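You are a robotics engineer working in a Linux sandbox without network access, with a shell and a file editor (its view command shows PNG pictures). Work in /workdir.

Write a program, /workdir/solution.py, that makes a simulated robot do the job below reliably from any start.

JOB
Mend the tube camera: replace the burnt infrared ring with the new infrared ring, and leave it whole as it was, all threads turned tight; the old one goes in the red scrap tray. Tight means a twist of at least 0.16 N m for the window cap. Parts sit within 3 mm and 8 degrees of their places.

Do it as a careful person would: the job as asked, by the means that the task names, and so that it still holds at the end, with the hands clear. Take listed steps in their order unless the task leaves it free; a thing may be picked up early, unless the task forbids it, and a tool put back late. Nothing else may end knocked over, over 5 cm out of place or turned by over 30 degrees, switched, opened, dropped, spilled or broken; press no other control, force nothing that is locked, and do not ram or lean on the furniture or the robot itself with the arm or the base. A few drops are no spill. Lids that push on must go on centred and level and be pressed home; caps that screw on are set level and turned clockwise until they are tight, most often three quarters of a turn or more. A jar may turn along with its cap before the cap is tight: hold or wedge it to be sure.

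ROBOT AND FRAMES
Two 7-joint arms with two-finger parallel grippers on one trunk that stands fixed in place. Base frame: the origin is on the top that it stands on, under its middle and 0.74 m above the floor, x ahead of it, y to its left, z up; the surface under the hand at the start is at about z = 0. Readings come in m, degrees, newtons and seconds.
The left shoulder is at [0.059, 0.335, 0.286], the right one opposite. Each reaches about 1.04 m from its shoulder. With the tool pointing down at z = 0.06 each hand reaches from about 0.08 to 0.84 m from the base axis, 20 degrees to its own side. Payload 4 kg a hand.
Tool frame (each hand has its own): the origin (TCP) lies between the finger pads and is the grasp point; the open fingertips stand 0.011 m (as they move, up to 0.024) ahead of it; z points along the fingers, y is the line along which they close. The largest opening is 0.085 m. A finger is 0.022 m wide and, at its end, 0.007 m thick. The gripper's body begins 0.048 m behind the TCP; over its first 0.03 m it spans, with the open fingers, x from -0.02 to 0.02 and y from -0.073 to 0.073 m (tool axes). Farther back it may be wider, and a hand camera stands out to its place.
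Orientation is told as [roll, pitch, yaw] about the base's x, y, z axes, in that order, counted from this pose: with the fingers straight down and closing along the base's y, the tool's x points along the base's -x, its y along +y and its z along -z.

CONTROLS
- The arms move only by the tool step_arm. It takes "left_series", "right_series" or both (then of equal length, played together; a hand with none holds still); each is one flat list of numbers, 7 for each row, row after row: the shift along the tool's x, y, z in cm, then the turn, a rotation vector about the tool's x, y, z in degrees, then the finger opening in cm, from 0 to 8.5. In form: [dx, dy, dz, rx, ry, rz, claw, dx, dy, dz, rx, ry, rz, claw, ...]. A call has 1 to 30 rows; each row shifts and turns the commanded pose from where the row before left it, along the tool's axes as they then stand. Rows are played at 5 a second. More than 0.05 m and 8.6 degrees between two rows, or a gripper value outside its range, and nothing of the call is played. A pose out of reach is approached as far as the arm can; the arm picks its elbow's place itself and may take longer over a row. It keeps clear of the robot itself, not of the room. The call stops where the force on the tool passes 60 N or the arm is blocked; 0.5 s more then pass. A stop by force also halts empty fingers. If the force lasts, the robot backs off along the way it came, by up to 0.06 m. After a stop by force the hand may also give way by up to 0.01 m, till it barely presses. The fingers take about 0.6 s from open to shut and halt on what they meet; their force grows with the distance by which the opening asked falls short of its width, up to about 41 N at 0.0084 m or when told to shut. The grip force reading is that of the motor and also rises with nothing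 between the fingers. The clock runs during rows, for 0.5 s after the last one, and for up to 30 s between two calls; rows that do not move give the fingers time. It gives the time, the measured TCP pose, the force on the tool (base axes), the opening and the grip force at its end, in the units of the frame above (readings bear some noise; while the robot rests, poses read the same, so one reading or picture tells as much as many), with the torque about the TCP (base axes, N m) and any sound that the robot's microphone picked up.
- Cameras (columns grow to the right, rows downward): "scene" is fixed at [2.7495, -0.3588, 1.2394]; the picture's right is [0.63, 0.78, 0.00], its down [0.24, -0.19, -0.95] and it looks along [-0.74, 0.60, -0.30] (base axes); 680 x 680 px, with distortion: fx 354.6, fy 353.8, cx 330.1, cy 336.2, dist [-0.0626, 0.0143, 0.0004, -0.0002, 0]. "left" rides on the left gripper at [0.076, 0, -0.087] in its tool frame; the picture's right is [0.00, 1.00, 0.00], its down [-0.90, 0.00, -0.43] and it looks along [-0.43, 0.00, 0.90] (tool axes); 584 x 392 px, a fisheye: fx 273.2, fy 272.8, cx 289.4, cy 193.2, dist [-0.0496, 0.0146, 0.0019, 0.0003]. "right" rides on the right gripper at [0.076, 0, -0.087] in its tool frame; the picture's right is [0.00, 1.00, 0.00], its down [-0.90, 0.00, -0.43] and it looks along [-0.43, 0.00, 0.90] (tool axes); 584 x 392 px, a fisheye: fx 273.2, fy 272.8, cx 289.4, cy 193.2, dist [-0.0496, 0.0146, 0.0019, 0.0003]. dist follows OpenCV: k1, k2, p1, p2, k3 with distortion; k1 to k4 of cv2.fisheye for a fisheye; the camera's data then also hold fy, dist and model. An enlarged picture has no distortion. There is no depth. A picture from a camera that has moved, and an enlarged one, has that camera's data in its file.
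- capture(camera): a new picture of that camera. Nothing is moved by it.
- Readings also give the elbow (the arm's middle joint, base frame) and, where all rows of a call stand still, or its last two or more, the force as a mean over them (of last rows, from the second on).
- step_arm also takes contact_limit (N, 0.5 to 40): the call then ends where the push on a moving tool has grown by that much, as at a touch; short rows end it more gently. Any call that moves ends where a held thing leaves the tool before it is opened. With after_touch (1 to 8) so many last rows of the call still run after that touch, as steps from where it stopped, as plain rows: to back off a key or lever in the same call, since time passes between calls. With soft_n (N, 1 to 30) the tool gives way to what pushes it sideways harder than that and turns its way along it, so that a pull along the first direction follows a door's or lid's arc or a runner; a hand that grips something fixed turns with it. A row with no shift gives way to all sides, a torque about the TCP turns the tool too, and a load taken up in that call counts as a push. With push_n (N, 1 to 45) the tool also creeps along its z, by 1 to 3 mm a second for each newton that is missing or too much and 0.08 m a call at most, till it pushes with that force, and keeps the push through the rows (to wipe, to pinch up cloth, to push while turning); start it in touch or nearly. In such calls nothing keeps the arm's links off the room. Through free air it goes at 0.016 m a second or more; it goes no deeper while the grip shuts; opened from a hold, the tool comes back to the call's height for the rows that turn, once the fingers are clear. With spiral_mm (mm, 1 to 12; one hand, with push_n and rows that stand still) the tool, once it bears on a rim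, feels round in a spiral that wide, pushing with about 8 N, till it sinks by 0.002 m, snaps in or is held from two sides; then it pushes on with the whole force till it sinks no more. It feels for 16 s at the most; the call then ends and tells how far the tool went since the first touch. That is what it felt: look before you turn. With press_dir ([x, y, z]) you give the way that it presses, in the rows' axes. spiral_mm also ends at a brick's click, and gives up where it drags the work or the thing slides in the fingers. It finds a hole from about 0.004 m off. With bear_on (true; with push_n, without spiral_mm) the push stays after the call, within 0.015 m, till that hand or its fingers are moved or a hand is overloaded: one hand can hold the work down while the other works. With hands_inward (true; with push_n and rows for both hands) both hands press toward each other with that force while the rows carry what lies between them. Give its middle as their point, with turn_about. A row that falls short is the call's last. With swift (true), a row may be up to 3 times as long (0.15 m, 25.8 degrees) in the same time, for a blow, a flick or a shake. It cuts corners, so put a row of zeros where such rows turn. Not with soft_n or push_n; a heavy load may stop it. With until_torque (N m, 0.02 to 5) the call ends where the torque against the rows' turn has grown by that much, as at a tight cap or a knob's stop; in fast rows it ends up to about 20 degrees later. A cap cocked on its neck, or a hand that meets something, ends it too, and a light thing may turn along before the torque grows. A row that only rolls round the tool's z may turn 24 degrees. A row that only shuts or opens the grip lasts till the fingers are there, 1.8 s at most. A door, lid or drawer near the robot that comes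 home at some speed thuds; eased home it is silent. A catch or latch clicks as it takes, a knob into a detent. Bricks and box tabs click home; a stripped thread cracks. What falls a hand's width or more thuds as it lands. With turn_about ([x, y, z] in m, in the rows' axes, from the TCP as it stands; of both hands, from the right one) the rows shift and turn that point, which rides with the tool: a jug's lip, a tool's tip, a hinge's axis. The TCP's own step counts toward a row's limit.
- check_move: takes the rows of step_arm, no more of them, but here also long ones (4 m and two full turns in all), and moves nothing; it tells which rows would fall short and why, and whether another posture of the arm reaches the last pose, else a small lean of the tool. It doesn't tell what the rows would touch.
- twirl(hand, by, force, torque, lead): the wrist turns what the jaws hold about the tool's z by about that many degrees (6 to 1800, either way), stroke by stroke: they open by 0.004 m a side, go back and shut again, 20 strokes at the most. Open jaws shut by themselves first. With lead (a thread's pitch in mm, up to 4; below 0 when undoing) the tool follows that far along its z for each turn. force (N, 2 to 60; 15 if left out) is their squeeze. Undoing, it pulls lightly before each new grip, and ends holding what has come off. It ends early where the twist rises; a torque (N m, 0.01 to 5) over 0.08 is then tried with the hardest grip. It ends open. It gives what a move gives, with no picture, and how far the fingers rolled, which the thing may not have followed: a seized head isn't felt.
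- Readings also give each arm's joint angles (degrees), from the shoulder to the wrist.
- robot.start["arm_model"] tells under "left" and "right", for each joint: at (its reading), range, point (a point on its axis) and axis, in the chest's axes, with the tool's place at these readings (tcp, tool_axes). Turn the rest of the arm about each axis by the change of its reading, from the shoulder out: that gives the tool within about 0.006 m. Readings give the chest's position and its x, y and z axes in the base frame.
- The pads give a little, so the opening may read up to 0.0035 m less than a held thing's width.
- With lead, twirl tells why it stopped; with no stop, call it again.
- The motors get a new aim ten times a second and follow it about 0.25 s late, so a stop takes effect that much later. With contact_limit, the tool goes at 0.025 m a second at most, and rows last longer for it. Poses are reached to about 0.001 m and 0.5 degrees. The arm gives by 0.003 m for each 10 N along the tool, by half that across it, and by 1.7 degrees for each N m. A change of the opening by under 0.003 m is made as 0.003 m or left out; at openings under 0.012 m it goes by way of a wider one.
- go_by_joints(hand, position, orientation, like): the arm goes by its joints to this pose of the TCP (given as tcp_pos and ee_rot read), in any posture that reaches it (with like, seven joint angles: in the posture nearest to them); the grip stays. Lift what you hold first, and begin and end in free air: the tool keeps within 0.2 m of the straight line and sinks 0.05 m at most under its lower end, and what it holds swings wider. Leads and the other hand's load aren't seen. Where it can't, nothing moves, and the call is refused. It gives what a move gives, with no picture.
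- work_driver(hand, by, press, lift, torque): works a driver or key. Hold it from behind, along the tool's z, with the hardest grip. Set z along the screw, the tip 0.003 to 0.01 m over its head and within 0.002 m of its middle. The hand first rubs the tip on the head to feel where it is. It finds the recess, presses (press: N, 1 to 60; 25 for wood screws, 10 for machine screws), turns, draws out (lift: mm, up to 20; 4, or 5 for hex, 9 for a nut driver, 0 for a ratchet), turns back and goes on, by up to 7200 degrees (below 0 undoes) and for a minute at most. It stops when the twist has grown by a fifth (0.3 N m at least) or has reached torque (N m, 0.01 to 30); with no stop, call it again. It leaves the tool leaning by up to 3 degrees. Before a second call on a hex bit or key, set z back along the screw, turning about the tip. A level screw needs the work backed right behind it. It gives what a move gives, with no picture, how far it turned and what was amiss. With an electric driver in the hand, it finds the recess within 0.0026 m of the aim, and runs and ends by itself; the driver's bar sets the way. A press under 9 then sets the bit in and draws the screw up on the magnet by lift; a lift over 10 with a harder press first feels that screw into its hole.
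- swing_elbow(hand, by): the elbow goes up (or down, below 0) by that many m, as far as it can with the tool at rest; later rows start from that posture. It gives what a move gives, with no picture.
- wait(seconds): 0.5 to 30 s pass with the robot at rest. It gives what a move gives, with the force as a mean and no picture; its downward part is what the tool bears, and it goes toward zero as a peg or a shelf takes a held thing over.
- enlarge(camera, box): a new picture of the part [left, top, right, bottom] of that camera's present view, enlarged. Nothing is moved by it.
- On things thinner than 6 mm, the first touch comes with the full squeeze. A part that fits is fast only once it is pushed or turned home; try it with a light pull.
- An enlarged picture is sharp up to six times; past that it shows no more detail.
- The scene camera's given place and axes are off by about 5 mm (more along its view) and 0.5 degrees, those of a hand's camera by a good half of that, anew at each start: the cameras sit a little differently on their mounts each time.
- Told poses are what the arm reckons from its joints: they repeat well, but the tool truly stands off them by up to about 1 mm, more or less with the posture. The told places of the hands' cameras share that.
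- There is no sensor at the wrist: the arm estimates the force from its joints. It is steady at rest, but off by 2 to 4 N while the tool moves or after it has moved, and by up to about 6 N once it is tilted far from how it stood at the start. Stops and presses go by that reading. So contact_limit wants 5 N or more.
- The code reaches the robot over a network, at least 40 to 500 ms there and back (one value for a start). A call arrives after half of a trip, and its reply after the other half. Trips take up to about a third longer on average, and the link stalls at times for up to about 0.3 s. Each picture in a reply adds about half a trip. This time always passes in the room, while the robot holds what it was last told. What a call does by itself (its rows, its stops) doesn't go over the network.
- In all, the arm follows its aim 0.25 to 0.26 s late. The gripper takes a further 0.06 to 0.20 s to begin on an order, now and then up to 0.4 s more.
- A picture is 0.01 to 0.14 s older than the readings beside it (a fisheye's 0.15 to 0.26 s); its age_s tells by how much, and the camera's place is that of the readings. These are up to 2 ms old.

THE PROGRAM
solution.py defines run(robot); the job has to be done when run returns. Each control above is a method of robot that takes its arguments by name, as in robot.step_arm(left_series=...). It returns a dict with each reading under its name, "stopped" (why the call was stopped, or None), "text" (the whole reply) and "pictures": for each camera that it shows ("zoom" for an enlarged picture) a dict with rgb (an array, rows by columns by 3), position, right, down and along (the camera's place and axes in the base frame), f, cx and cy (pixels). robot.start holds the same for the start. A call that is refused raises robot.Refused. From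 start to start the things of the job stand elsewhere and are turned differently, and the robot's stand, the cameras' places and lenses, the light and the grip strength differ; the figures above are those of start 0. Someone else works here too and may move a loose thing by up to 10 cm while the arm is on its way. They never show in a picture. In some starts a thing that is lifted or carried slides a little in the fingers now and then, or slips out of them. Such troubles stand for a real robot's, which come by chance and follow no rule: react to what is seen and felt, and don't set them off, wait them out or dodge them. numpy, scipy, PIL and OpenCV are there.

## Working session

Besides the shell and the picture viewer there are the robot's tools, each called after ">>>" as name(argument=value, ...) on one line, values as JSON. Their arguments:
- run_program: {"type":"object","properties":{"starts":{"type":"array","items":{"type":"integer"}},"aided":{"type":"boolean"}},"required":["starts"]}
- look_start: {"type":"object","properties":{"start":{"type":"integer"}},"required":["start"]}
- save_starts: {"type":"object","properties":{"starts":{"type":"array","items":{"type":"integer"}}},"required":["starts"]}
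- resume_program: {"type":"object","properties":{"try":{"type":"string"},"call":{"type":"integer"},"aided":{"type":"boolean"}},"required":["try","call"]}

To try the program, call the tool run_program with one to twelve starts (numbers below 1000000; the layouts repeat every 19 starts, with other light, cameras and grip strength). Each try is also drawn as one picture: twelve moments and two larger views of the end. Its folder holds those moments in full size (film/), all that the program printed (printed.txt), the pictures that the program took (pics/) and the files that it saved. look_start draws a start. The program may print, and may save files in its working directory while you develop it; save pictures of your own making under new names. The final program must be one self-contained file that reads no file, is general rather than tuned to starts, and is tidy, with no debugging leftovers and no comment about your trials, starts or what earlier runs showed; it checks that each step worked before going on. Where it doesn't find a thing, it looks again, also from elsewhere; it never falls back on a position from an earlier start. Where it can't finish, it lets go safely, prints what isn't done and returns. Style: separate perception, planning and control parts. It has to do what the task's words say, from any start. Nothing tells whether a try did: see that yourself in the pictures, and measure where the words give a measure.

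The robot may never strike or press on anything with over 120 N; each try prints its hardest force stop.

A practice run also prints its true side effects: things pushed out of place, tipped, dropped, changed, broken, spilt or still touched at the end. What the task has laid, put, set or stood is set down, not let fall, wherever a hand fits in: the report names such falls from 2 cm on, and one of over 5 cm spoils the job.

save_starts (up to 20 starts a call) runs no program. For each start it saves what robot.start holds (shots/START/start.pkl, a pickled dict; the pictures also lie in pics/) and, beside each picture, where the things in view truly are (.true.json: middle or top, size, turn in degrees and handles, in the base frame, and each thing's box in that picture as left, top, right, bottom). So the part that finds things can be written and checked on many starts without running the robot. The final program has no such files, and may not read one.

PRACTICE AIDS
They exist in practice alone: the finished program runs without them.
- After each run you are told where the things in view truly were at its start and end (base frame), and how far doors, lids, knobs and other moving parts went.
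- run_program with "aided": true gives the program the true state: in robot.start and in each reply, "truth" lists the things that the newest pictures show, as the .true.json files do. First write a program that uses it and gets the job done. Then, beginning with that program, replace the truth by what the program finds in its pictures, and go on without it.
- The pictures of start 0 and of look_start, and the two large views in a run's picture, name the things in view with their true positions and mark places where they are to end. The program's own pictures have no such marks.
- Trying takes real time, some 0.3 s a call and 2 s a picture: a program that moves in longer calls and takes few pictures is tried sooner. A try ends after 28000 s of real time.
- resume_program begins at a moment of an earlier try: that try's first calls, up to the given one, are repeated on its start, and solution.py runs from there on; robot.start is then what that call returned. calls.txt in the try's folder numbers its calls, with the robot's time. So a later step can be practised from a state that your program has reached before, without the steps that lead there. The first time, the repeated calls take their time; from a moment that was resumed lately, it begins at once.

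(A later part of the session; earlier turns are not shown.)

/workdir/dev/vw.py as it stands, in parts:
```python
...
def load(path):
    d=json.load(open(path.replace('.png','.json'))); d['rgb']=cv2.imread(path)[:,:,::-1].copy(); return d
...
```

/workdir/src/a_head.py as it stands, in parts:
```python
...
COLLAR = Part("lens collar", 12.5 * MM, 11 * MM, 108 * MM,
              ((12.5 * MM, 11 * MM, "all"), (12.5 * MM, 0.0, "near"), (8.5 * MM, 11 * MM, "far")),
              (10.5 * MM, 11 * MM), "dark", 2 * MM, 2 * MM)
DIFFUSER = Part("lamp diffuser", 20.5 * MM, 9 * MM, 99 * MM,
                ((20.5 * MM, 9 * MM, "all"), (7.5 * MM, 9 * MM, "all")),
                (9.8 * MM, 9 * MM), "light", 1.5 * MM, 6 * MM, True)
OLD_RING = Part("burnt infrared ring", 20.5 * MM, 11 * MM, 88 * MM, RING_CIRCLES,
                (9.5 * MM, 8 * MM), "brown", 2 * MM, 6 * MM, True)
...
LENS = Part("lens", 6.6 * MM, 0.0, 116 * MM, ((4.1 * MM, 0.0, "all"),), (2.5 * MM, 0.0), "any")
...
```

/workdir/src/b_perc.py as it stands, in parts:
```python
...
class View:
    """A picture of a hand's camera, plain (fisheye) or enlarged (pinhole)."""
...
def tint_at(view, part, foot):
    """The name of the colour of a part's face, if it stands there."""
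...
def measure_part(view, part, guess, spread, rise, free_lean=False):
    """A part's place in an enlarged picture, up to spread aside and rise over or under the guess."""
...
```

View /tmp/m.png

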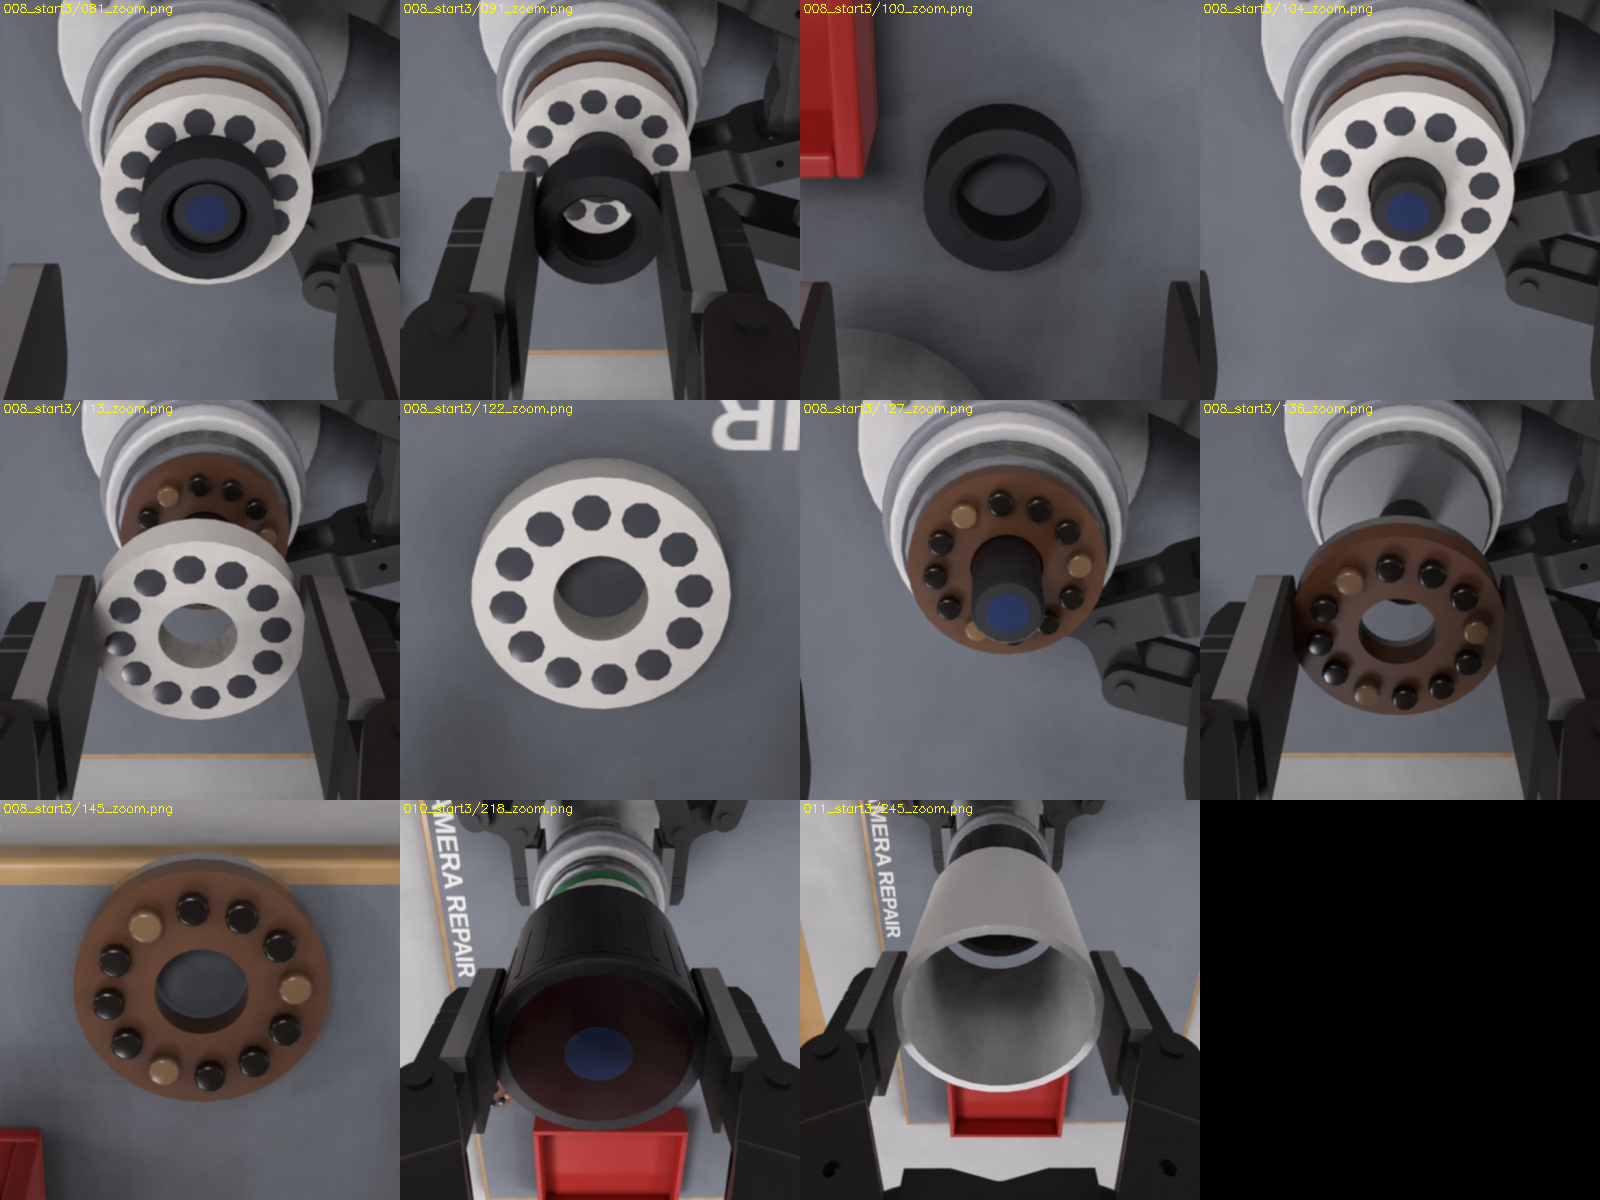

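```bash
cd /workdir; cat runs/008_start3/solution.py | sed -n 50,140p; cut -c1-230 runs/008_start3/printed.txt | head -120
```

```text
def short(r): return ' | '.join(l for l in r['text'].split('\n') if not l.startswith(('right_','chest','left_elbow')))
def turn_to(b,p,yaw,cur,claw=None):
    n=int(np.ceil(abs(yaw-cur)/120)) or 1
    p0=b.p.copy()
    for i in range(1,n+1): b.go(p0+(np.array(p)-p0)*i/n,rpy(0,0,cur+(yaw-cur)*i/n),claw=claw)
def tip(w): return 0.011+(np.sqrt(0.0571**2-(0.0376-(0.085-w)/2)**2)-0.043)*0.013/0.0141
def run(robot):
    c=np.array([0.552,-0.047,0.067])
    a=Arm(robot,'right'); b=Arm(robot,'left'); a.claw=0; b.claw=4.6
    D=rpy(0,0,180)
    b.go([0.43,0.07,0.2],D); b.go([0.43,0.07,0.06],D); b.go([0.43,0.07,0.04],D,contact_limit=6); b.grip(7)
    b.go([0.43,0.07,0.12],D); b.go([0.61,0.09,0.12],D)
    for w in (8.5,6,4.1,2.5,0):
        b.go([0.61,0.06,0.04],D,claw=w); b.grip(w,2); b.go([0.61,0.06,0.015],D,step=0.003,contact_limit=8); print('   model',tip(w/100)+0.009)
    b.go([0.61,0.06,0.19],D,claw=6)
    for name,w,zt,spot in (('collar',0.025,0.119,[0.48,0.13]),('diff',0.041,0.109,[0.61,0.05]),('burnt',0.041,0.099,[0.63,0.12])):
        b.go([c[0],c[1],0.18],D,claw=w*100+1.6); p=robot.capture(camera='left'); zoom_at(robot,'left',p['pictures']['left'],[c[0],c[1],0.115],60)
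        b.go([c[0],c[1],zt+tip(w)],D,step=0.02); robot.capture(camera='right'); b.grip(w*100-0.4)
        for i in range(3): b.go(b.p+[0,0,0.003])
        b.go([c[0],c[1],0.16],D,step=0.01); tr(robot.capture(camera='right')); robot.enlarge(camera='left',box=[215,150,365,300])
        b.go([c[0],c[1],0.18],D); b.go(spot+[0.18],D); b.go(spot+[0.045],D); b.go(spot+[0.025],D,step=0.003,contact_limit=6); b.grip(w*100+1.6); b.go(spot+[0.08],D)
        p=robot.capture(camera='left'); tr(zoom_at(robot,'left',p['pictures']['left'],spot+[0.015],50)); b.go(spot+[0.18],D)
    robot.enlarge(camera='right',box=[190,50,390,250])
go [0.43 0.07 0.2 ] t 146.2 p [0.4295, 0.0696, 0.1995] r [0.2, -0.1, -179.7] F [0.5, 1.1, -1.0] T [-0.19, 0.02, -0.01] w 0.0515 gf 25.5 j [36.0, 25.2, 1.6, 94.8, -1.1, 60.0, -34.3] stop None
go [0.43 0.07 0.06] t 147.6 p [0.43, 0.0699, 0.0596] r [-0.1, 0.2, 179.9] F [0.6, 1.2, 0.1] T [-0.22, 0.13, -0.05] w 0.0515 gf 25.0 j [36.0, 37.9, 1.3, 104.3, -1.0, 37.7, -34.1] stop None
go [0.43 0.07 0.04] t 148.9 p [0.4307, 0.0701, 0.0515] r [-0.1, 0.2, 179.9] F [-1.6, -0.2, 0.1] T [0.04, -0.27, -0.08] w 0.0512 gf 25.0 j [36.0, 38.9, 1.3, 104.5, -1.0, 36.6, -34.0] stop stopped in row 1 (left hand): the force on 
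grip 7.00 t 150.5 p [0.4307, 0.0701, 0.0515] r [-0.1, 0.2, 179.9] F [-1.7, -0.3, 0.4] T [0.05, -0.29, -0.06] w 0.0704 gf 0.0 j [35.9, 38.9, 1.3, 104.5, -1.0, 36.6, -34.0] stop None
go [0.43 0.07 0.12] t 151.6 p [0.4301, 0.0703, 0.1207] r [0.0, -0.3, 180.0] F [-2.1, -0.3, 0.1] T [0.04, -0.22, -0.11] w 0.0704 gf 0.0 j [35.7, 31.8, 1.2, 100.8, -1.1, 47.6, -33.9] stop None
go [0.61 0.09 0.12] t 153.2 p [0.6095, 0.0891, 0.1191] r [0.0, 0.0, 179.9] F [0.0, -0.5, 0.2] T [0.0, 0.03, 0.01] w 0.0704 gf 0.1 j [24.4, 48.7, 1.8, 66.7, -1.5, 64.6, -22.5] stop None
go [0.61 0.06 0.04] t 154.5 p [0.6105, 0.0596, 0.0408] r [-0.1, 0.2, 179.9] F [1.4, 0.6, 0.4] T [-0.04, 0.24, 0.02] w 0.0851 gf 0.1 j [27.0, 56.0, 1.9, 67.0, -1.7, 57.0, -24.9] stop None
grip 8.50 t 155.5 p [0.6104, 0.0601, 0.0411] r [0.0, 0.2, 179.9] F [1.2, 0.7, 0.1] T [-0.06, 0.12, -0.01] w 0.0851 gf 0.1 j [26.9, 55.9, 1.9, 67.1, -1.7, 56.8, -24.9] stop None
go [0.61  0.06  0.015] t 158.0 p [0.61, 0.0606, 0.0194] r [0.0, 0.2, 179.9] F [-1.2, 0.5, 2.8] T [-0.11, -0.03, 0.01] w 0.0851 gf 0.1 j [26.8, 57.6, 1.8, 67.8, -1.8, 54.5, -24.8] stop stopped in row 9 (left hand): the force on the
   model 0.019974798191398947
go [0.61 0.06 0.04] t 158.9 p [0.61, 0.06, 0.0402] r [-0.3, -0.2, -179.6] F [-0.3, 0.4, 0.6] T [-0.04, -0.08, -0.18] w 0.0605 gf 0.0 j [27.1, 56.2, 2.1, 66.5, -1.8, 57.6, -25.4] stop None
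grip 6.00 t 160.0 p [0.61, 0.0599, 0.04] r [-0.3, -0.2, -179.6] F [-0.3, 0.3, 0.5] T [-0.05, -0.07, -0.16] w 0.0605 gf 0.1 j [27.1, 56.2, 2.1, 66.5, -1.8, 57.6, -25.4] stop None
go [0.61  0.06  0.015] t 162.3 p [0.6107, 0.0599, 0.0274] r [0.0, 0.0, 180.0] F [-0.5, 1.3, -0.7] T [-0.22, -0.08, -0.03] w 0.0605 gf 0.2 j [26.8, 57.1, 1.8, 67.1, -1.9, 55.7, -24.8] stop stopped in row 9 (left hand): the force on
   model 0.027640888629269764
go [0.61 0.06 0.04] t 163.6 p [0.6093, 0.0596, 0.0393] r [0.0, 0.0, 180.0] F [-0.2, 0.6, -0.1] T [-0.08, -0.04, -0.07] w 0.0413 gf 0.0 j [26.9, 56.0, 1.8, 67.1, -1.8, 56.9, -24.9] stop None
grip 4.10 t 164.7 p [0.6093, 0.0596, 0.0393] r [0.0, 0.0, 180.0] F [-0.3, 0.6, -0.2] T [-0.08, -0.05, -0.06] w 0.0413 gf 0.0 j [26.9, 56.0, 1.8, 67.1, -1.8, 56.9, -24.9] stop None
go [0.61  0.06  0.015] t 166.6 p [0.6099, 0.0596, 0.0309] r [0.0, 0.0, 180.0] F [-0.3, -0.7, 1.7] T [0.06, 0.02, 0.01] w 0.0413 gf 0.1 j [26.9, 56.8, 1.8, 67.2, -1.9, 56.0, -24.8] stop stopped in row 7 (left hand): the force on th
   model 0.030997151519737066
go [0.61 0.06 0.04] t 167.9 p [0.61, 0.0606, 0.0395] r [0.0, 0.0, 180.0] F [-0.1, -0.4, 0.5] T [0.09, 0.01, -0.14] w 0.0253 gf 0.0 j [26.8, 56.0, 1.8, 67.0, -1.8, 57.0, -24.8] stop None
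grip 2.50 t 168.9 p [0.61, 0.0606, 0.0396] r [0.0, 0.0, 180.0] F [-0.3, -0.5, 0.5] T [0.09, 0.0, -0.12] w 0.0253 gf 0.0 j [26.8, 56.0, 1.8, 67.0, -1.8, 57.0, -24.8] stop None
go [0.61  0.06  0.015] t 170.8 p [0.6105, 0.0596, 0.0324] r [0.0, 0.0, 180.0] F [0.9, 0.5, 0.4] T [-0.06, 0.11, 0.01] w 0.0256 gf 0.0 j [26.8, 56.7, 1.8, 67.0, -1.9, 56.3, -24.8] stop stopped in row 6 (left hand): the force on the
   model 0.03253159484235284
go [0.61 0.06 0.04] t 172.1 p [0.6092, 0.0606, 0.0402] r [0.0, 0.0, 180.0] F [-0.1, 0.0, 0.6] T [-0.05, 0.15, -0.13] w 0.0 gf 28.9 j [26.8, 55.9, 1.8, 67.3, -1.8, 56.9, -24.8] stop None
grip 0.00 t 173.1 p [0.6092, 0.0607, 0.0401] r [0.0, 0.0, 180.0] F [-0.2, 0.2, 0.5] T [-0.06, 0.15, -0.15] w 0.0 gf 29.2 j [26.8, 55.9, 1.8, 67.3, -1.8, 56.9, -24.8] stop None
go [0.61  0.06  0.015] t 175.0 p [0.6105, 0.0604, 0.0327] r [0.0, 0.0, 180.0] F [0.7, 0.5, 2.1] T [0.05, 0.14, 0.0] w 0.0 gf 30.8 j [26.8, 56.7, 1.8, 67.1, -1.9, 56.3, -24.8] stop stopped in row 6 (left hand): the force on the too
   model 0.032805798732392484
go [0.61 0.06 0.19] t 176.4 p [0.6092, 0.06, 0.1903] r [0.1, 0.1, 180.0] F [0.4, -1.6, -0.3] T [0.26, 0.06, 0.0] w 0.0605 gf 0.1 j [26.9, 46.5, 2.0, 57.3, -1.6, 76.0, -25.1] stop None
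go [ 0.552 -0.047  0.18 ] t 177.8 p [0.5523, -0.0467, 0.1795] r [0.0, 0.2, -180.0] F [0.4, 0.2, -0.9] T [0.1, 0.13, 0.0] w 0.0413 gf 0.0 j [38.3, 48.2, 2.1, 55.9, -1.5, 75.7, -36.5] stop None
go [ 0.552  -0.047   0.1425] t 179.3 p [0.5512, -0.0471, 0.142] r [0.1, -0.3, -180.0] F [-0.3, 0.3, 0.5] T [-0.09, 0.04, -0.03] w 0.0413 gf 0.0 j [38.0, 50.2, 1.8, 59.0, -1.8, 71.0, -36.3] stop None
grip 2.10 t 181.1 p [0.5512, -0.0471, 0.1431] r [0.3, -0.2, 180.0] F [-0.8, -1.3, 2.9] T [-0.23, 0.0, -0.06] w 0.025 gf 18.8 j [38.0, 50.0, 1.8, 59.2, -1.8, 70.8, -36.2] stop None
go [ 0.5512 -0.0471  0.1461] t 181.9 p [0.5513, -0.0471, 0.144] r [0.2, -0.3, 180.0] F [-0.2, -0.8, 1.3] T [-0.18, -0.03, -0.05] w 0.025 gf 19.2 j [38.0, 50.0, 1.8, 59.0, -1.8, 71.2, -36.2] stop None
go [ 0.5513 -0.0471  0.147 ] t 182.7 p [0.5515, -0.0472, 0.1487] r [0.2, -0.2, 180.0] F [-0.7, 0.0, 0.9] T [-0.13, 0.01, -0.28] w 0.025 gf 18.7 j [38.0, 49.8, 1.8, 58.6, -1.8, 71.6, -36.3] stop None
go [ 0.5515 -0.0472  0.1517] t 183.5 p [0.5515, -0.0469, 0.1515] r [0.2, -0.2, 180.0] F [-0.9, 0.3, 0.5] T [-0.01, 0.01, -0.25] w 0.025 gf 19.1 j [38.0, 49.6, 1.8, 58.3, -1.8, 72.2, -36.2] stop None
go [ 0.552 -0.047  0.16 ] t 184.3 p [0.5517, -0.0474, 0.1596] r [0.2, -0.3, 180.0] F [-1.7, 0.6, 0.8] T [-0.16, -0.21, -0.19] w 0.025 gf 20.1 j [38.0, 49.4, 1.9, 57.4, -1.8, 73.4, -36.3] stop None
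      tube camera [0.552, -0.048, 0.067] [0.086, 0.086, 0.116] 35.0 0 [0.009, 0.125]
      new infrared ring [0.536, 0.107, 0.015] [0.041, 0.041, 0.011] 73.0 0 [0.009, 0.02]
      lamp diffuser [0.552, -0.048, 0.113] [0.041, 0.041, 0.009] 35.0 0 [0.108, 0.117]
      lens collar [0.552, -0.047, 0.139] [0.025, 0.025, 0.011] 36.0 0 [0.134, 0.145]
      window cap [0.431, 0.071, 0.031] [0.052, 0.052, 0.043] -55.0 0 [0.009, 0.052]
      sun shade [0.421, 0.159, 0.041] [0.059, 0.059, 0.064] 38.0 0 [0.009, 0.073]
      burnt infrared ring [0.552, -0.048, 0.103] [0.041, 0.041, 0.011] 35.0 0 [0.097, 0.108]
go [ 0.552 -0.047  0.18 ] t 185.5 p [0.5522, -0.0466, 0.1798] r [-0.2, 0.1, 180.0] F [-0.1, -1.0, 0.9] T [0.09, -0.02, -0.01] w 0.025 gf 18.7 j [38.3, 48.4, 2.1, 55.5, -1.4, 76.2, -36.5] stop None
go [0.48 0.13 0.18] t 187.9 p [0.4812, 0.1293, 0.1808] r [-0.2, 0.1, 180.0] F [-0.9, -1.2, 1.4] T [0.12, -0.08, -0.04] w 0.025 gf 19.2 j [26.6, 28.3, 1.8, 93.6, -0.7, 58.1, -24.7] stop None
go [0.48  0.13  0.045] t 189.5 p [0.4799, 0.1289, 0.053] r [-0.3, 0.3, -179.9] F [-3.9, 1.1, 17.2] T [0.45, -0.14, 0.04] w 0.025 gf 18.7 j [26.8, 39.8, 1.6, 101.9, -1.1, 38.2, -24.8] stop None
go [0.48  0.13  0.025] t 190.6 p [0.4797, 0.128, 0.0518] r [0.3, 0.2, -179.9] F [-0.3, 2.0, -1.0] T [-0.25, -0.12, -0.04] w 0.025 gf 19.2 j [26.2, 39.9, 1.1, 102.0, -1.5, 37.8, -24.3] stop stopped in row 3 (left hand): the force o
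grip 4.10 t 193.2 p [0.4793, 0.1303, 0.0531] r [-0.1, -0.1, -179.9] F [0.9, 1.0, -0.9] T [-0.13, 0.03, 0.02] w 0.0406 gf 0.2 j [26.2, 39.9, 1.3, 101.7, -1.3, 38.6, -24.3] stop None
go [0.48 0.13 0.08] t 194.0 p [0.4795, 0.13, 0.0806] r [0.2, 0.2, 179.6] F [-0.9, -0.8, 0.6] T [0.15, -0.26, -0.09] w 0.0406 gf 0.0 j [26.0, 36.8, 1.1, 100.9, -1.2, 42.1, -23.8] stop None
      tube camera [0.552, -0.048, 0.067] [0.086, 0.086, 0.116] 35.0 0 [0.009, 0.125]
      new infrared ring [0.536, 0.107, 0.015] [0.041, 0.041, 0.011] 73.0 0 [0.009, 0.02]
      lamp diffuser [0.552, -0.048, 0.113] [0.041, 0.041, 0.009] 35.0 0 [0.108, 0.117]
      lens collar [0.48, 0.13, 0.015] [0.025, 0.025, 0.011] 38.0 0 [0.009, 0.02]
      window cap [0.431, 0.071, 0.031] [0.052, 0.052, 0.043] -55.0 0 [0.009, 0.052]
      sun shade [0.421, 0.159, 0.041] [0.059, 0.059, 0.064] 38.0 0 [0.009, 0.073]
      burnt infrared ring [0.552, -0.048, 0.103] [0.041, 0.041, 0.011] 35.0 0 [0.097, 0.108]
go [0.48 0.13 0.18] t 195.6 p [0.4806, 0.1302, 0.1792] r [0.2, 0.1, -179.9] F [-1.1, -0.4, -0.6] T [0.1, -0.11, -0.05] w 0.0406 gf 0.1 j [26.1, 28.1, 1.4, 94.1, -0.9, 57.6, -24.5] stop None
go [ 0.552 -0.047  0.18 ] t 197.2 p [0.5526, -0.0475, 0.1783] r [-0.4, -0.3, -179.9] F [-1.4, 0.3, 0.8] T [-0.14, -0.17, 0.03] w 0.057 gf 0.0 j [38.1, 49.0, 1.7, 54.6, -1.2, 76.9, -36.8] stop None
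go [ 0.552 -0.047  0.131] t 198.7 p [0.5523, -0.0469, 0.1312] r [0.1, 0.0, -179.9] F [0.0, -0.6, 1.1] T [0.03, 0.05, 0.04] w 0.057 gf 0.0 j [37.9, 50.7, 1.5, 60.1, -1.3, 69.2, -36.6] stop None
grip 3.70 t 200.5 p [0.5521, -0.0474, 0.1318] r [0.2, 0.0, -179.9] F [0.4, -1.0, 0.9] T [0.02, 0.07, 0.04] w 0.0406 gf 19.1 j [37.9, 50.6, 1.5, 60.1, -1.3, 69.1, -36.7] stop None
go [ 0.5521 -0.0474  0.1348] t 201.3 p [0.5523, -0.0473, 0.1347] r [0.2, 0.0, -179.9] F [0.2, -1.0, 0.6] T [0.06, 0.02, -0.07] w 0.0406 gf 19.6 j [37.9, 50.5, 1.5, 59.9, -1.3, 69.5, -36.7] stop None
go [ 0.5523 -0.0473  0.1377] t 202.1 p [0.5523, -0.0478, 0.138] r [0.2, 0.1, -179.9] F [-0.1, -0.6, 0.9] T [0.04, -0.03, -0.16] w 0.0406 gf 19.7 j [37.9, 50.3, 1.5, 59.6, -1.3, 69.9, -36.7] stop None
go [ 0.5523 -0.0478  0.141 ] t 203.0 p [0.5515, -0.0473, 0.1412] r [0.3, 0.1, -179.9] F [0.7, -2.4, 0.4] T [0.19, 0.0, -0.11] w 0.0406 gf 19.9 j [37.9, 50.0, 1.4, 59.6, -1.3, 70.1, -36.6] stop None
go [ 0.552 -0.047  0.16 ] t 204.0 p [0.5522, -0.0462, 0.1592] r [0.1, 0.0, -179.9] F [-0.9, -1.0, -0.3] T [0.16, -0.05, -0.2] w 0.0406 gf 19.7 j [37.9, 49.1, 1.5, 57.9, -1.3, 72.8, -36.6] stop None
      tube camera [0.552, -0.048, 0.067] [0.086, 0.086, 0.116] 35.0 0 [0.009, 0.125]
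      new infrared ring [0.536, 0.107, 0.015] [0.041, 0.041, 0.011] 73.0 0 [0.009, 0.02]
      lamp diffuser [0.552, -0.046, 0.14] [0.041, 0.041, 0.009] 36.0 0 [0.136, 0.145]
      lens collar [0.48, 0.13, 0.015] [0.025, 0.025, 0.011] 38.0 0 [0.009, 0.02]
      window cap [0.431, 0.071, 0.031] [0.052, 0.052, 0.043] -55.0 0 [0.009, 0.052]
      sun shade [0.421, 0.159, 0.041] [0.059, 0.059, 0.064] 38.0 0 [0.009, 0.073]
      burnt infrared ring [0.552, -0.048, 0.103] [0.041, 0.041, 0.011] 35.0 0 [0.097, 0.108]
go [ 0.552 -0.047  0.18 ] t 205.3 p [0.5526, -0.0471, 0.1793] r [-0.2, -0.3, 179.6] F [-2.0, 0.4, 1.4] T [0.04, -0.27, -0.04] w 0.0406 gf 18.7 j [37.9, 48.7, 1.5, 54.9, -1.1, 76.7, -36.2] stop None
go [0.61 0.05 0.18] t 207.3 p [0.6096, 0.0489, 0.181] r [0.2, 0.4, -179.8] F [-1.0, -0.8, -1.6] T [0.16, -0.16, 0.01] w 0.0406 gf 19.7 j [27.6, 47.6, 1.5, 57.0, -1.1, 75.1, -26.5] stop None
go [0.61  0.05  0.045] t 209.5 p [0.6097, 0.0513, 0.0451] r [-0.2, 0.1, -179.8] F [-0.1, -0.4, 0.6] T [0.01, -0.12, 0.0] w 0.0406 gf 19.7 j [27.5, 56.1, 1.5, 65.7, -1.2, 58.2, -26.3] stop None
go [0.61  0.05  0.025] t 211.4 p [0.6095, 0.0501, 0.0325] r [0.1, -0.3, 179.7] F [-0.8, -0.4, 1.9] T [0.17, -0.23, 0.08] w 0.0406 gf 19.6 j [27.2, 57.3, 1.1, 65.7, -1.4, 57.3, -25.7] stop stopped in row 6 (left hand): the force on
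grip 5.70 t 213.0 p [0.6095, 0.05, 0.0325] r [0.1, -0.3, 179.7] F [-1.2, -0.2, 1.3] T [0.12, -0.2, 0.09] w 0.057 gf 0.0 j [27.2, 57.3, 1.1, 65.7, -1.4, 57.3, -25.7] stop None
go [0.61 0.05 0.08] t 214.8 p [0.6095, 0.0507, 0.0792] r [-0.1, 0.0, -179.9] F [-1.6, -0.3, 1.2] T [0.04, -0.18, 0.0] w 0.057 gf 0.1 j [27.5, 53.6, 1.4, 64.3, -1.2, 62.2, -26.2] stop None
      tube camera [0.552, -0.048, 0.067] [0.086, 0.086, 0.116] 35.0 0 [0.009, 0.125]
      new infrared ring [0.536, 0.107, 0.015] [0.041, 0.041, 0.011] 73.0 0 [0.009, 0.02]
      lamp diffuser [0.61, 0.05, 0.014] [0.041, 0.041, 0.009] 36.0 0 [0.009, 0.018]
      lens collar [0.48, 0.13, 0.015] [0.025, 0.025, 0.011] 38.0 0 [0.009, 0.02]
      window cap [0.431, 0.071, 0.031] [0.052, 0.052, 0.043] -55.0 0 [0.009, 0.052]
      sun shade [0.421, 0.159, 0.041] [0.059, 0.059, 0.064] 38.0 0 [0.009, 0.073]
      burnt infrared ring [0.552, -0.048, 0.103] [0.041, 0.041, 0.011] 35.0 0 [0.097, 0.108]
go [0.61 0.05 0.18] t 216.3 p [0.6104, 0.0501, 0.1809] r [0.0, 0.1, -179.9] F [-0.7, 0.7, 1.0] T [-0.18, -0.2, -0.14] w 0.057 gf 0.0 j [27.5, 47.9, 1.5, 56.3, -1.1, 75.7, -26.3] stop None
go [ 0.552 -0.047  0.18 ] t 218.3 p [0.5522, -0.0467, 0.1801] r [-0.1, 0.0, -179.9] F [-0.4, -2.0, -1.1] T [0.29, -0.02, -0.14] w 0.057 gf 0.0 j [38.0, 48.4, 1.5, 55.6, -1.1, 76.1, -36.7] stop None
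go [ 0.552 -0.047  0.121] t 220.6 p [0.5512, -0.0479, 0.1202] r [-0.1, 0.0, -179.9] F [0.8, 0.3, 0.0] T [0.02, 0.21, 0.01] w 0.057 gf 0.1 j [38.1, 51.4, 1.5, 60.8, -1.2, 67.9, -36.8] stop None
grip 3.70 t 222.4 p [0.5513, -0.0478, 0.1205] r [-0.1, 0.0, -179.9] F [0.9, 0.3, -0.1] T [-0.02, 0.21, -0.01] w 0.0406 gf 19.9 j [38.1, 51.3, 1.5, 60.8, -1.2, 67.9, -36.8] stop None
go [ 0.5513 -0.0478  0.1235] t 223.2 p [0.5515, -0.0475, 0.1238] r [0.0, 0.0, -179.9] F [0.9, 0.5, -0.5] T [0.03, 0.17, -0.19] w 0.0406 gf 19.8 j [38.1, 51.1, 1.5, 60.6, -1.2, 68.3, -36.8] stop None
go [ 0.5515 -0.0475  0.1268] t 224.0 p [0.5513, -0.0477, 0.1272] r [0.0, 0.0, -179.9] F [0.8, 0.7, 0.3] T [-0.14, 0.21, -0.22] w 0.0406 gf 19.5 j [38.1, 50.9, 1.5, 60.4, -1.2, 68.7, -36.8] stop None
go [ 0.5513 -0.0477  0.1302] t 224.8 p [0.5513, -0.0479, 0.1294] r [0.0, 0.0, -179.9] F [1.2, 0.9, 0.2] T [-0.15, 0.21, -0.22] w 0.0406 gf 20.2 j [38.1, 50.8, 1.5, 60.2, -1.2, 69.1, -36.8] stop None
go [ 0.552 -0.047  0.16 ] t 226.2 p [0.5526, -0.0464, 0.1605] r [-0.1, 0.0, -179.9] F [0.5, -0.5, -0.2] T [0.18, 0.11, -0.16] w 0.0406 gf 19.5 j [37.9, 49.3, 1.5, 57.4, -1.1, 73.3, -36.7] stop None
      tube camera [0.552, -0.048, 0.067] [0.086, 0.086, 0.116] 35.0 0 [0.009, 0.125]
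      new infrared ring [0.536, 0.107, 0.015] [0.041, 0.041, 0.011] 73.0 0 [0.009, 0.02]
      lamp diffuser [0.61, 0.05, 0.014] [0.041, 0.041, 0.009] 36.0 0 [0.009, 0.018]
      lens collar [0.48, 0.13, 0.015] [0.025, 0.025, 0.011] 38.0 0 [0.009, 0.02]
      window cap [0.431, 0.071, 0.031] [0.052, 0.052, 0.043] -55.0 0 [0.009, 0.052]
      sun shade [0.421, 0.159, 0.041] [0.059, 0.059, 0.064] 38.0 0 [0.009, 0.073]
      burnt infrared ring [0.553, -0.046, 0.142] [0.041, 0.041, 0.011] 35.0 0 [0.137, 0.148]
go [ 0.552 -0.047  0.18 ] t 227.4 p [0.5513, -0.0474, 0.1802] r [-0.1, 0.0, 179.5] F [0.8, -0.3, -0.2] T [0.06, 0.12, -0.13] w 0.0406 gf 19.3 j [38.0, 48.4, 1.4, 55.6, -1.0, 76.1, -36.4] stop None
go [0.63 0.12 0.18] t 229.0 p [0.6301, 0.1208, 0.1789] r [0.2, -0.1, 180.0] F [0.1, -0.1, -1.3] T [0.0, -0.1, -0.04] w 0.0406 gf 19.2 j [20.5, 46.5, 1.2, 59.5, -1.1, 74.1, -19.3] stop None
go [0.63  0.12  0.045] t 230.4 p [0.6303, 0.1189, 0.0449] r [0.1, -0.1, -180.0] F [-1.8, -1.2, 0.9] T [0.22, -0.26, 0.04] w 0.0406 gf 19.2 j [20.7, 55.1, 1.2, 68.1, -1.3, 56.9, -19.3] stop None
go [0.63  0.12  0.025] t 232.5 p [0.6301, 0.1196, 0.0325] r [0.0, -0.1, -180.0] F [-1.5, -1.8, 0.9] T [0.27, -0.07, 0.1] w 0.0406 gf 20.0 j [20.6, 56.1, 1.2, 68.6, -1.3, 55.5, -19.3] stop stopped in row 7 (left hand): the force on
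grip 5.70 t 234.1 p [0.6301, 0.1196, 0.0325] r [0.0, -0.1, -180.0] F [-1.1, -2.1, 0.0] T [0.26, -0.09, 0.13] w 0.057 gf 0.0 j [20.7, 56.1, 1.2, 68.5, -1.3, 55.5, -19.3] stop None
go [0.63 0.12 0.08] t 235.1 p [0.6301, 0.1208, 0.0795] r [0.1, 0.0, -180.0] F [1.4, -0.1, -0.2] T [-0.06, 0.14, -0.11] w 0.057 gf 0.2 j [20.6, 52.3, 1.2, 67.1, -1.2, 60.6, -19.3] stop None
      tube camera [0.552, -0.048, 0.067] [0.086, 0.086, 0.116] 35.0 0 [0.009, 0.125]
      new infrared ring [0.536, 0.107, 0.015] [0.041, 0.041, 0.011] 73.0 0 [0.009, 0.02]
      lamp diffuser [0.61, 0.05, 0.014] [0.041, 0.041, 0.009] 36.0 0 [0.009, 0.018]
      lens collar [0.48, 0.13, 0.015] [0.025, 0.025, 0.011] 38.0 0 [0.009, 0.02]
      window cap [0.431, 0.071, 0.031] [0.052, 0.052, 0.043] -55.0 0 [0.009, 0.052]
      sun shade [0.421, 0.159, 0.041] [0.059, 0.059, 0.064] 38.0 0 [0.009, 0.073]
      burnt infrared ring [0.631, 0.12, 0.015] [0.041, 0.041, 0.011] 35.0 0 [0.009, 0.02]
go [0.63 0.12 0.18] t 236.8 p [0.6299, 0.1195, 0.181] r [0.1, 0.2, -180.0] F [0.6, -1.3, 2.1] T [0.19, -0.02, -0.06] w 0.057 gf 0.0 j [20.7, 46.2, 1.3, 59.7, -1.1, 73.9, -19.5] stop None
```

```bash
cd /workdir; cat runs/008_start3/pics/081_zoom.json; echo; cat runs/008_start3/pics/080_left.json; echo; cat runs/011_start3/calls.txt | tail -30 | cut -c1-200; python3 - <<'E'
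import pickle
d=pickle.load(open('/workdir/shots/3/start.pkl','rb'))
for k,v in d.items():
    if k not in('pictures',): print(k,str(v)[:1500])
E
```

```text
{"position": [0.6286, -0.0463, 0.2661], "right": [-0.0004, -1.0, 0.0045], "down": [-0.903, 0.0023, 0.4296], "along": [-0.4296, -0.0038, -0.903], "f": 1275.4, "cx": 294.0, "cy": 262.4, "age_s": 0.205}
{"position": [0.6278, -0.0469, 0.2661], "right": [-0.0013, -1.0, 0.0027], "down": [-0.9036, 0.0023, 0.4286], "along": [-0.4286, -0.0019, -0.9036], "f": 273.2, "cx": 289.4, "cy": 193.2, "fy": 272.8, "dist": [-0.0496, 0.0146, 0.0019, 0.0003], "model": "fisheye", "age_s": 0.202}
258 480.4 s step_arm
259 482.5 s wait
260 483.3 s step_arm
261 485.4 s wait
262 486.2 s step_arm
263 488.3 s wait
264 489.3 s step_arm
265 491.4 s wait
266 492.2 s step_arm
267 494.3 s wait
268 495.1 s step_arm
269 497.2 s wait
270 498.0 s step_arm
271 500.1 s wait
272 500.9 s step_arm
273 503.0 s wait
274 503.9 s step_arm
275 505.9 s wait
276 506.8 s step_arm
277 508.9 s wait
278 509.7 s step_arm
279 511.8 s wait
280 512.6 s step_arm
281 514.7 s wait
282 515.5 s step_arm
283 517.6 s wait
284 518.4 s step_arm
285 520.5 s wait
286 521.4 s step_arm
287 523.5 s wait
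stopped None
text time: 0.0
left_tcp_pos: [0.4175, 0.1922, 0.3355]
left_ee_rot: [-0.1, -0.1, 0.0]
left_ft_force: [0.0, 0.0, 0.0]
left_ft_torque: [0.0, 0.0, 0.0]
left_grip_width: 0.0851
left_grasp_force: 0.0
left_joint angles: [-4.7, 12.4, -32.0, 89.3, 6.6, 80.1, 152.1]
left_elbow: [0.1458, 0.3429, 0.698]
right_tcp_pos: [0.4153, -0.1975, 0.3542]
right_ee_rot: [0.1, -0.1, 0.0]
right_ft_force: [0.0, 0.0, 0.0]
right_ft_torque: [0.0, 0.0, 0.0]
right_grip_width: 0.0851
right_grasp_force: 0.1
right_joint angles: [-25.8, 18.1, -62.8, 86.3, 16.1, 85.2, 142.8]
right_elbow: [0.1689, -0.3929, 0.687]
chest position: [0.0, -0.0002, 0.2856]
chest axes: [[1.0, 0.0, 0.0], [0.0, 1.0, 0.0], [0.0, 0.0, 1.0]]
time 0.0
left_tcp_pos [0.4175, 0.1922, 0.3355]
left_ee_rot [-0.1, -0.1, 0.0]
left_ft_force [0.0, 0.0, 0.0]
left_ft_torque [0.0, 0.0, 0.0]
left_grip_width 0.0851
left_grasp_force 0.0
left_joint angles [-4.7, 12.4, -32.0, 89.3, 6.6, 80.1, 152.1]
left_elbow [0.1458, 0.3429, 0.698]
right_tcp_pos [0.4153, -0.1975, 0.3542]
right_ee_rot [0.1, -0.1, 0.0]
right_ft_force [0.0, 0.0, 0.0]
right_ft_torque [0.0, 0.0, 0.0]
right_grip_width 0.0851
right_grasp_force 0.1
right_joint angles [-25.8, 18.1, -62.8, 86.3, 16.1, 85.2, 142.8]
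right_elbow [0.1689, -0.3929, 0.687]
chest position [0.0, -0.0002, 0.2856]
chest axes [[1.0, 0.0, 0.0], [0.0, 1.0, 0.0], [0.0, 0.0, 1.0]]
arm_model {'left': {'at': [-4.7, 12.39, -32.04, 89.27, 6.6, 80.14, 152.1], 'range': [[-175.0, 175.0], [-126.0, 126.0], [-175.0, 175.0], [2.0, 145.0], [-175.0, 175.0], [-117.0, 117.0], [-175.0, 175.0]], 'point': [[0.06, 0.33, -0.1283], [0.0596, 0.3354, 0.0], [0.104, 0.3454, 0.2055], [0.1462, 0.3435, 0.4117], [0.3249, 0.2418, 0.3771], [0.4171, 0.1929, 0.3592], [0.4173, 0.1925, 0.1917]], 'axis': [[0.0, 0.0, -1.0], [-0.0819, 0.9966, 0.0], [0.2139, 0.0176, 0.9767], [0.4469, 0.8873, -0.1138], [0.8713, -0.4606, -0.1695], [0.4672, 0.8841, -0.0006], [0.0013, -0.0014, -1.0]], 'slides': [False, False, False, False, False, False, False], 'tcp': [0.4175, 0.1923, 0.0497], 'tool_axes': [[-1.0, -0.0008, -0.0013], [-0.0008, 1.0, -0.0014], [0.0013, -0.0014, -1.0]]}, 'right': {'at': [-25.76, 18.13, -62.82, 86.35, 16.1, 85.24, 142.78], 'range': [[-175.0, 175.0], [-126.0, 126.0], [-175.0, 175.0], [2.0, 145.0], [-175.0, 175.0], [-117.0, 117.0], [-175.0, 175.0]], 'point': [[0.06, -0.33, -0.1283], [0.0577, -0.3348, 0.0], [0.1139, -0.369, 0.2], [0.1692, -0.3925, 0.4017], [0.3311, -0.262, 0.3865], [0.4151, -0.198, 0.3779], [0.4152, -0.1976, 0.2104]], 'axis': [[0.0, 0.0, 1.0], [0.4347, 0.9006, 0.0], [-0.2803, 0.1353, -0.9503], [-0.5628, 0.7789, 0.2768], [-0.7939, -0.6026, 0.0813], [-0.6046, 0.7966, 0.0005], [-0.001, -0.0014, 1.0]], 'slides': [False, False, False, False, False, False, False], 'tcp': [0.4153, -0.1974, 0.0684], 'tool_axes': [[-1.0, 0.0005, -0.001], [0.0005, 1.0, 0.0014], [0.001, 0.0014, -1.0]]}}
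```

```bash
cd /workdir; cat > dev/t2.py <<'E'
import sys,pickle,json,time
exec(open('src/a_head.py').read()+open('src/b_perc.py').read())
sys.path.insert(0,'dev'); from vw import load
R='runs/008_start3/pics/'
cases=[(R+'081',COLLAR,[.552,-.048,.117]),(R+'081',LENS,[.552,-.048,.125]),(R+'091',COLLAR,[.552,-.047,.134]),(R+'100',COLLAR,[.48,.13,.009]),
(R+'104',DIFFUSER,[.552,-.048,.108]),(R+'104',LENS,[.552,-.048,.125]),(R+'113',DIFFUSER,[.552,-.046,.136]),(R+'122',DIFFUSER,[.61,.05,.009]),
(R+'127',OLD_RING,[.552,-.048,.097]),(R+'127',LENS,[.552,-.048,.125]),(R+'136',OLD_RING,[.553,-.046,.137]),(R+'145',OLD_RING,[.631,.12,.009])]
ims=[]
for f,part,g in cases:
    p=load(f+'_zoom.png'); v=View(p,np.array([0,0,.0025])); g=np.array(g); out=f[-3:]+' '+part.name
    for rise,lean in ((0,False),(0.004,False),(0.004,True)):
        if part is LENS and lean: continue
        t=time.time(); x=measure_part(v,part,g+[.002,-.002,0],0.008,rise,lean)
        out+='\n     '+(('%s ax %s sup %.2f lamp %.1f'%(np.round((x.foot-g)*1000,2),np.round(np.degrees(x.axis[:2]),1),x.support,x.lamp_angle)) if x else 'None')+' %.2fs'%(time.time()-t)
    print(out, tint_at(v,part,g))
E
python3 dev/t2.py; grep -n -A3 -B3 "window cap" runs/010_start3/printed.txt | cut -c1-200 | tail -50; cat runs/010_start3/pics/218_zoom.json runs/011_start3/pics/245_zoom.json; ls runs/*/pics | grep zoom | wc -l
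```

```text
081 lens collar
     [1.46 0.12 0.  ] ax [0. 0.] sup 0.94 lamp 0.0 0.03s
     [ 1.18  0.11 -0.54] ax [0. 0.] sup 0.95 lamp 0.0 0.04s
     [ 1.11  0.11 -0.61] ax [ 0.3 -0. ] sup 0.95 lamp 0.0 0.04s dark
081 lens
     [1.27 0.09 0.  ] ax [0. 0.] sup 1.00 lamp 0.0 0.02s
     [-1.45  0.06 -5.12] ax [0. 0.] sup 1.00 lamp 0.0 0.02s dark
091 lens collar
     [ 1.29 -0.14  0.  ] ax [0. 0.] sup 0.92 lamp 0.0 0.02s
     [ 1.15 -0.14 -0.19] ax [0. 0.] sup 0.90 lamp 0.0 0.05s
     [ 1.2  -0.13 -0.14] ax [-0.1 -0. ] sup 0.93 lamp 0.0 0.05s dark
100 lens collar
     [ 1.29 -0.44  0.  ] ax [0. 0.] sup 0.94 lamp 0.0 0.02s
     [ 0.98 -0.44 -0.66] ax [0. 0.] sup 0.94 lamp 0.0 0.04s
     [ 0.95 -0.42 -0.68] ax [ 0.1 -0.2] sup 0.94 lamp 0.0 0.04s dark
104 lamp diffuser
     [ 1.1  -0.14  0.  ] ax [0. 0.] sup 0.89 lamp 5.6 0.02s
     [ 1.2  -0.14  0.19] ax [0. 0.] sup 0.89 lamp 5.6 0.03s
     [ 1.42 -0.13  0.52] ax [-0.5 -0. ] sup 0.89 lamp 5.6 0.04s light
104 lens
     [ 0.88 -0.25  0.  ] ax [0. 0.] sup 1.00 lamp 0.0 0.01s
     [-1.31 -0.25 -4.09] ax [0. 0.] sup 1.00 lamp 0.0 0.02s dark
113 lamp diffuser
     [ 1.27 -0.68  0.  ] ax [0. 0.] sup 0.89 lamp 5.9 0.03s
     [ 0.64 -0.71 -0.88] ax [0. 0.] sup 0.90 lamp 5.9 0.04s
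     [ 0.72 -0.69 -0.78] ax [-0.1 -0.2] sup 0.90 lamp 5.9 0.05s light
122 lamp diffuser
     [ 0.58 -0.02  0.  ] ax [0. 0.] sup 1.00 lamp 5.7 0.02s
     [ 0.47 -0.02 -0.22] ax [0. 0.] sup 1.00 lamp 5.7 0.03s
     [ 0.62  0.01 -0.01] ax [-0.3 -0.2] sup 1.00 lamp 5.7 0.04s light
127 burnt infrared ring
     [ 1.3  -0.31  0.  ] ax [0. 0.] sup 0.79 lamp 4.8 0.02s
     [ 4.87 -0.3   5.84] ax [0. 0.] sup 0.54 lamp 4.8 0.03s
     [ 3.3  -0.26  3.06] ax [ 3.2 -1.4] sup 0.57 lamp 5.1 0.04s brown
127 lens
     [ 1.2  -0.29  0.  ] ax [0. 0.] sup 1.00 lamp 0.0 0.01s
     [-1.1  -0.35 -4.4 ] ax [0. 0.] sup 1.00 lamp 0.0 0.02s dark
136 burnt infrared ring
     [ 0.83 -0.55  0.  ] ax [0. 0.] sup 0.87 lamp 4.5 0.02s
     [ 0.73 -0.55 -0.14] ax [0. 0.] sup 0.89 lamp 4.5 0.04s
     [ 0.8  -0.54 -0.06] ax [-0.1 -0.1] sup 0.87 lamp 4.5 0.04s brown
145 burnt infrared ring
     [ 0.34 -0.29  0.  ] ax [0. 0.] sup 0.98 lamp 5.2 0.02s
     [ 0.53 -0.29  0.38] ax [0. 0.] sup 0.97 lamp 5.2 0.03s
     [ 1.22 -0.26  1.1 ] ax [ 5.6 -0.1] sup 0.68 lamp 5.1 0.03s brown
1-      tube camera [0.553, -0.051, 0.067] 35.0 0 [0.009, 0.125]
2:      window cap [0.514, 0.053, 0.031] -59.0 0 [0.009, 0.052]
3-go [0.514 0.053 0.18 ] t 302.3 p [0.5127, 0.0536, 0.1799] r [-0.2, -0.2, 90.1] F [0.1, -0.8, 0.2] T [0.18, 0.02, -0.08] w 0.0678 gf 0.1 j [19.2, 38.0, -21.5, 79.3, 14.6, 65.4, 47.3] stop None
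4-go [0.514  0.053  0.0783] t 303.5 p [0.5141, 0.0522, 0.0783] r [0.2, 0.0, 90.0] F [-0.2, -1.1, 0.7] T [0.26, 0.02, 0.03] w 0.0678 gf 0.1 j [20.1, 45.9, -19.4, 85.3, 17.4, 52.0, 45.2] stop None
5-go [0.514  0.053  0.0483] t 305.3 p [0.5139, 0.0534, 0.048] r [0.3, 0.0, 90.1] F [-0.8, -0.1, -1.2] T [0.03, -0.12, 0.12] w 0.0678 gf 0.0 j [20.5, 48.4, -18.4, 86.6, 18.3, 48.2, 44.5] stop None
--
11-     settle err [-0.7  0.7 -0.5] -> [ 0.6 -0.1  0.1] [-0.3, -0.2, 90.0]
12-     settle err [ 0.6 -0.1  0.1] -> [-0.3 -1.1  0.3] [0.1, 0.2, 90.0]
13-     settle err [-0.3 -1.1  0.3] -> [-0.5  1.3  0.4] [0.0, -0.6, 90.0]
14:      window cap [0.554, -0.052, 0.152] -59.0 1 [0.13, 0.174]
15-go [ 0.553  -0.051   0.1248] t 318.3 p [0.5523, -0.0507, 0.1328] r [0.1, 0.2, 90.0] F [-0.8, -0.8, 1.4] T [0.09, -0.07, 0.1] w 0.0512 gf 22.8 j [29.2, 52.7, -19.6, 58.5, 16.2, 71.1, 43.2] stop stop
16-   foot at 0.0935
17:      window cap [0.553, -0.051, 0.115] -59.0 0 [0.094, 0.137]
18-time: 380.0 | left_tcp_pos: [0.552, -0.0512, 0.1302] | left_ee_rot: [0.8, -0.1, -40.2] | left_ft_force: [-0.4, -1.4, 0.0] | left_mean force: [-0.44, -1.45, 0.01] | left_ft_torque: [0.25, -0.2, -0.0
19:      window cap [0.553, -0.051, 0.112] 172.0 0 [0.09, 0.133]
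20-time: 416.9 | left_tcp_pos: [0.552, -0.0513, 0.1298] | left_ee_rot: [-0.8, 0.0, 147.5] | left_ft_force: [0.9, 0.6, 1.0] | left_mean force: [0.69, 0.74, 1.02] | left_ft_torque: [-0.02, 0.11, -0.04] 
21:      window cap [0.553, -0.051, 0.111] -60.0 0 [0.089, 0.132]
{"position": [0.5535, -0.1294, 0.2557], "right": [-1.0, 0.0002, -0.0004], "down": [-0.0, 0.8983, 0.4392], "along": [0.0004, 0.4392, -0.8983], "f": 677.0, "cx": 289.8, "cy": 176.1, "age_s": 0.179}{"position": [0.5527, -0.1266, 0.2869], "right": [-1.0, 0.0024, -0.0003], "down": [0.002, 0.904, 0.4276], "along": [0.0013, 0.4276, -0.904], "f": 583.5, "cx": 290.0, "cy": 157.2, "age_s": 0.191}62
```

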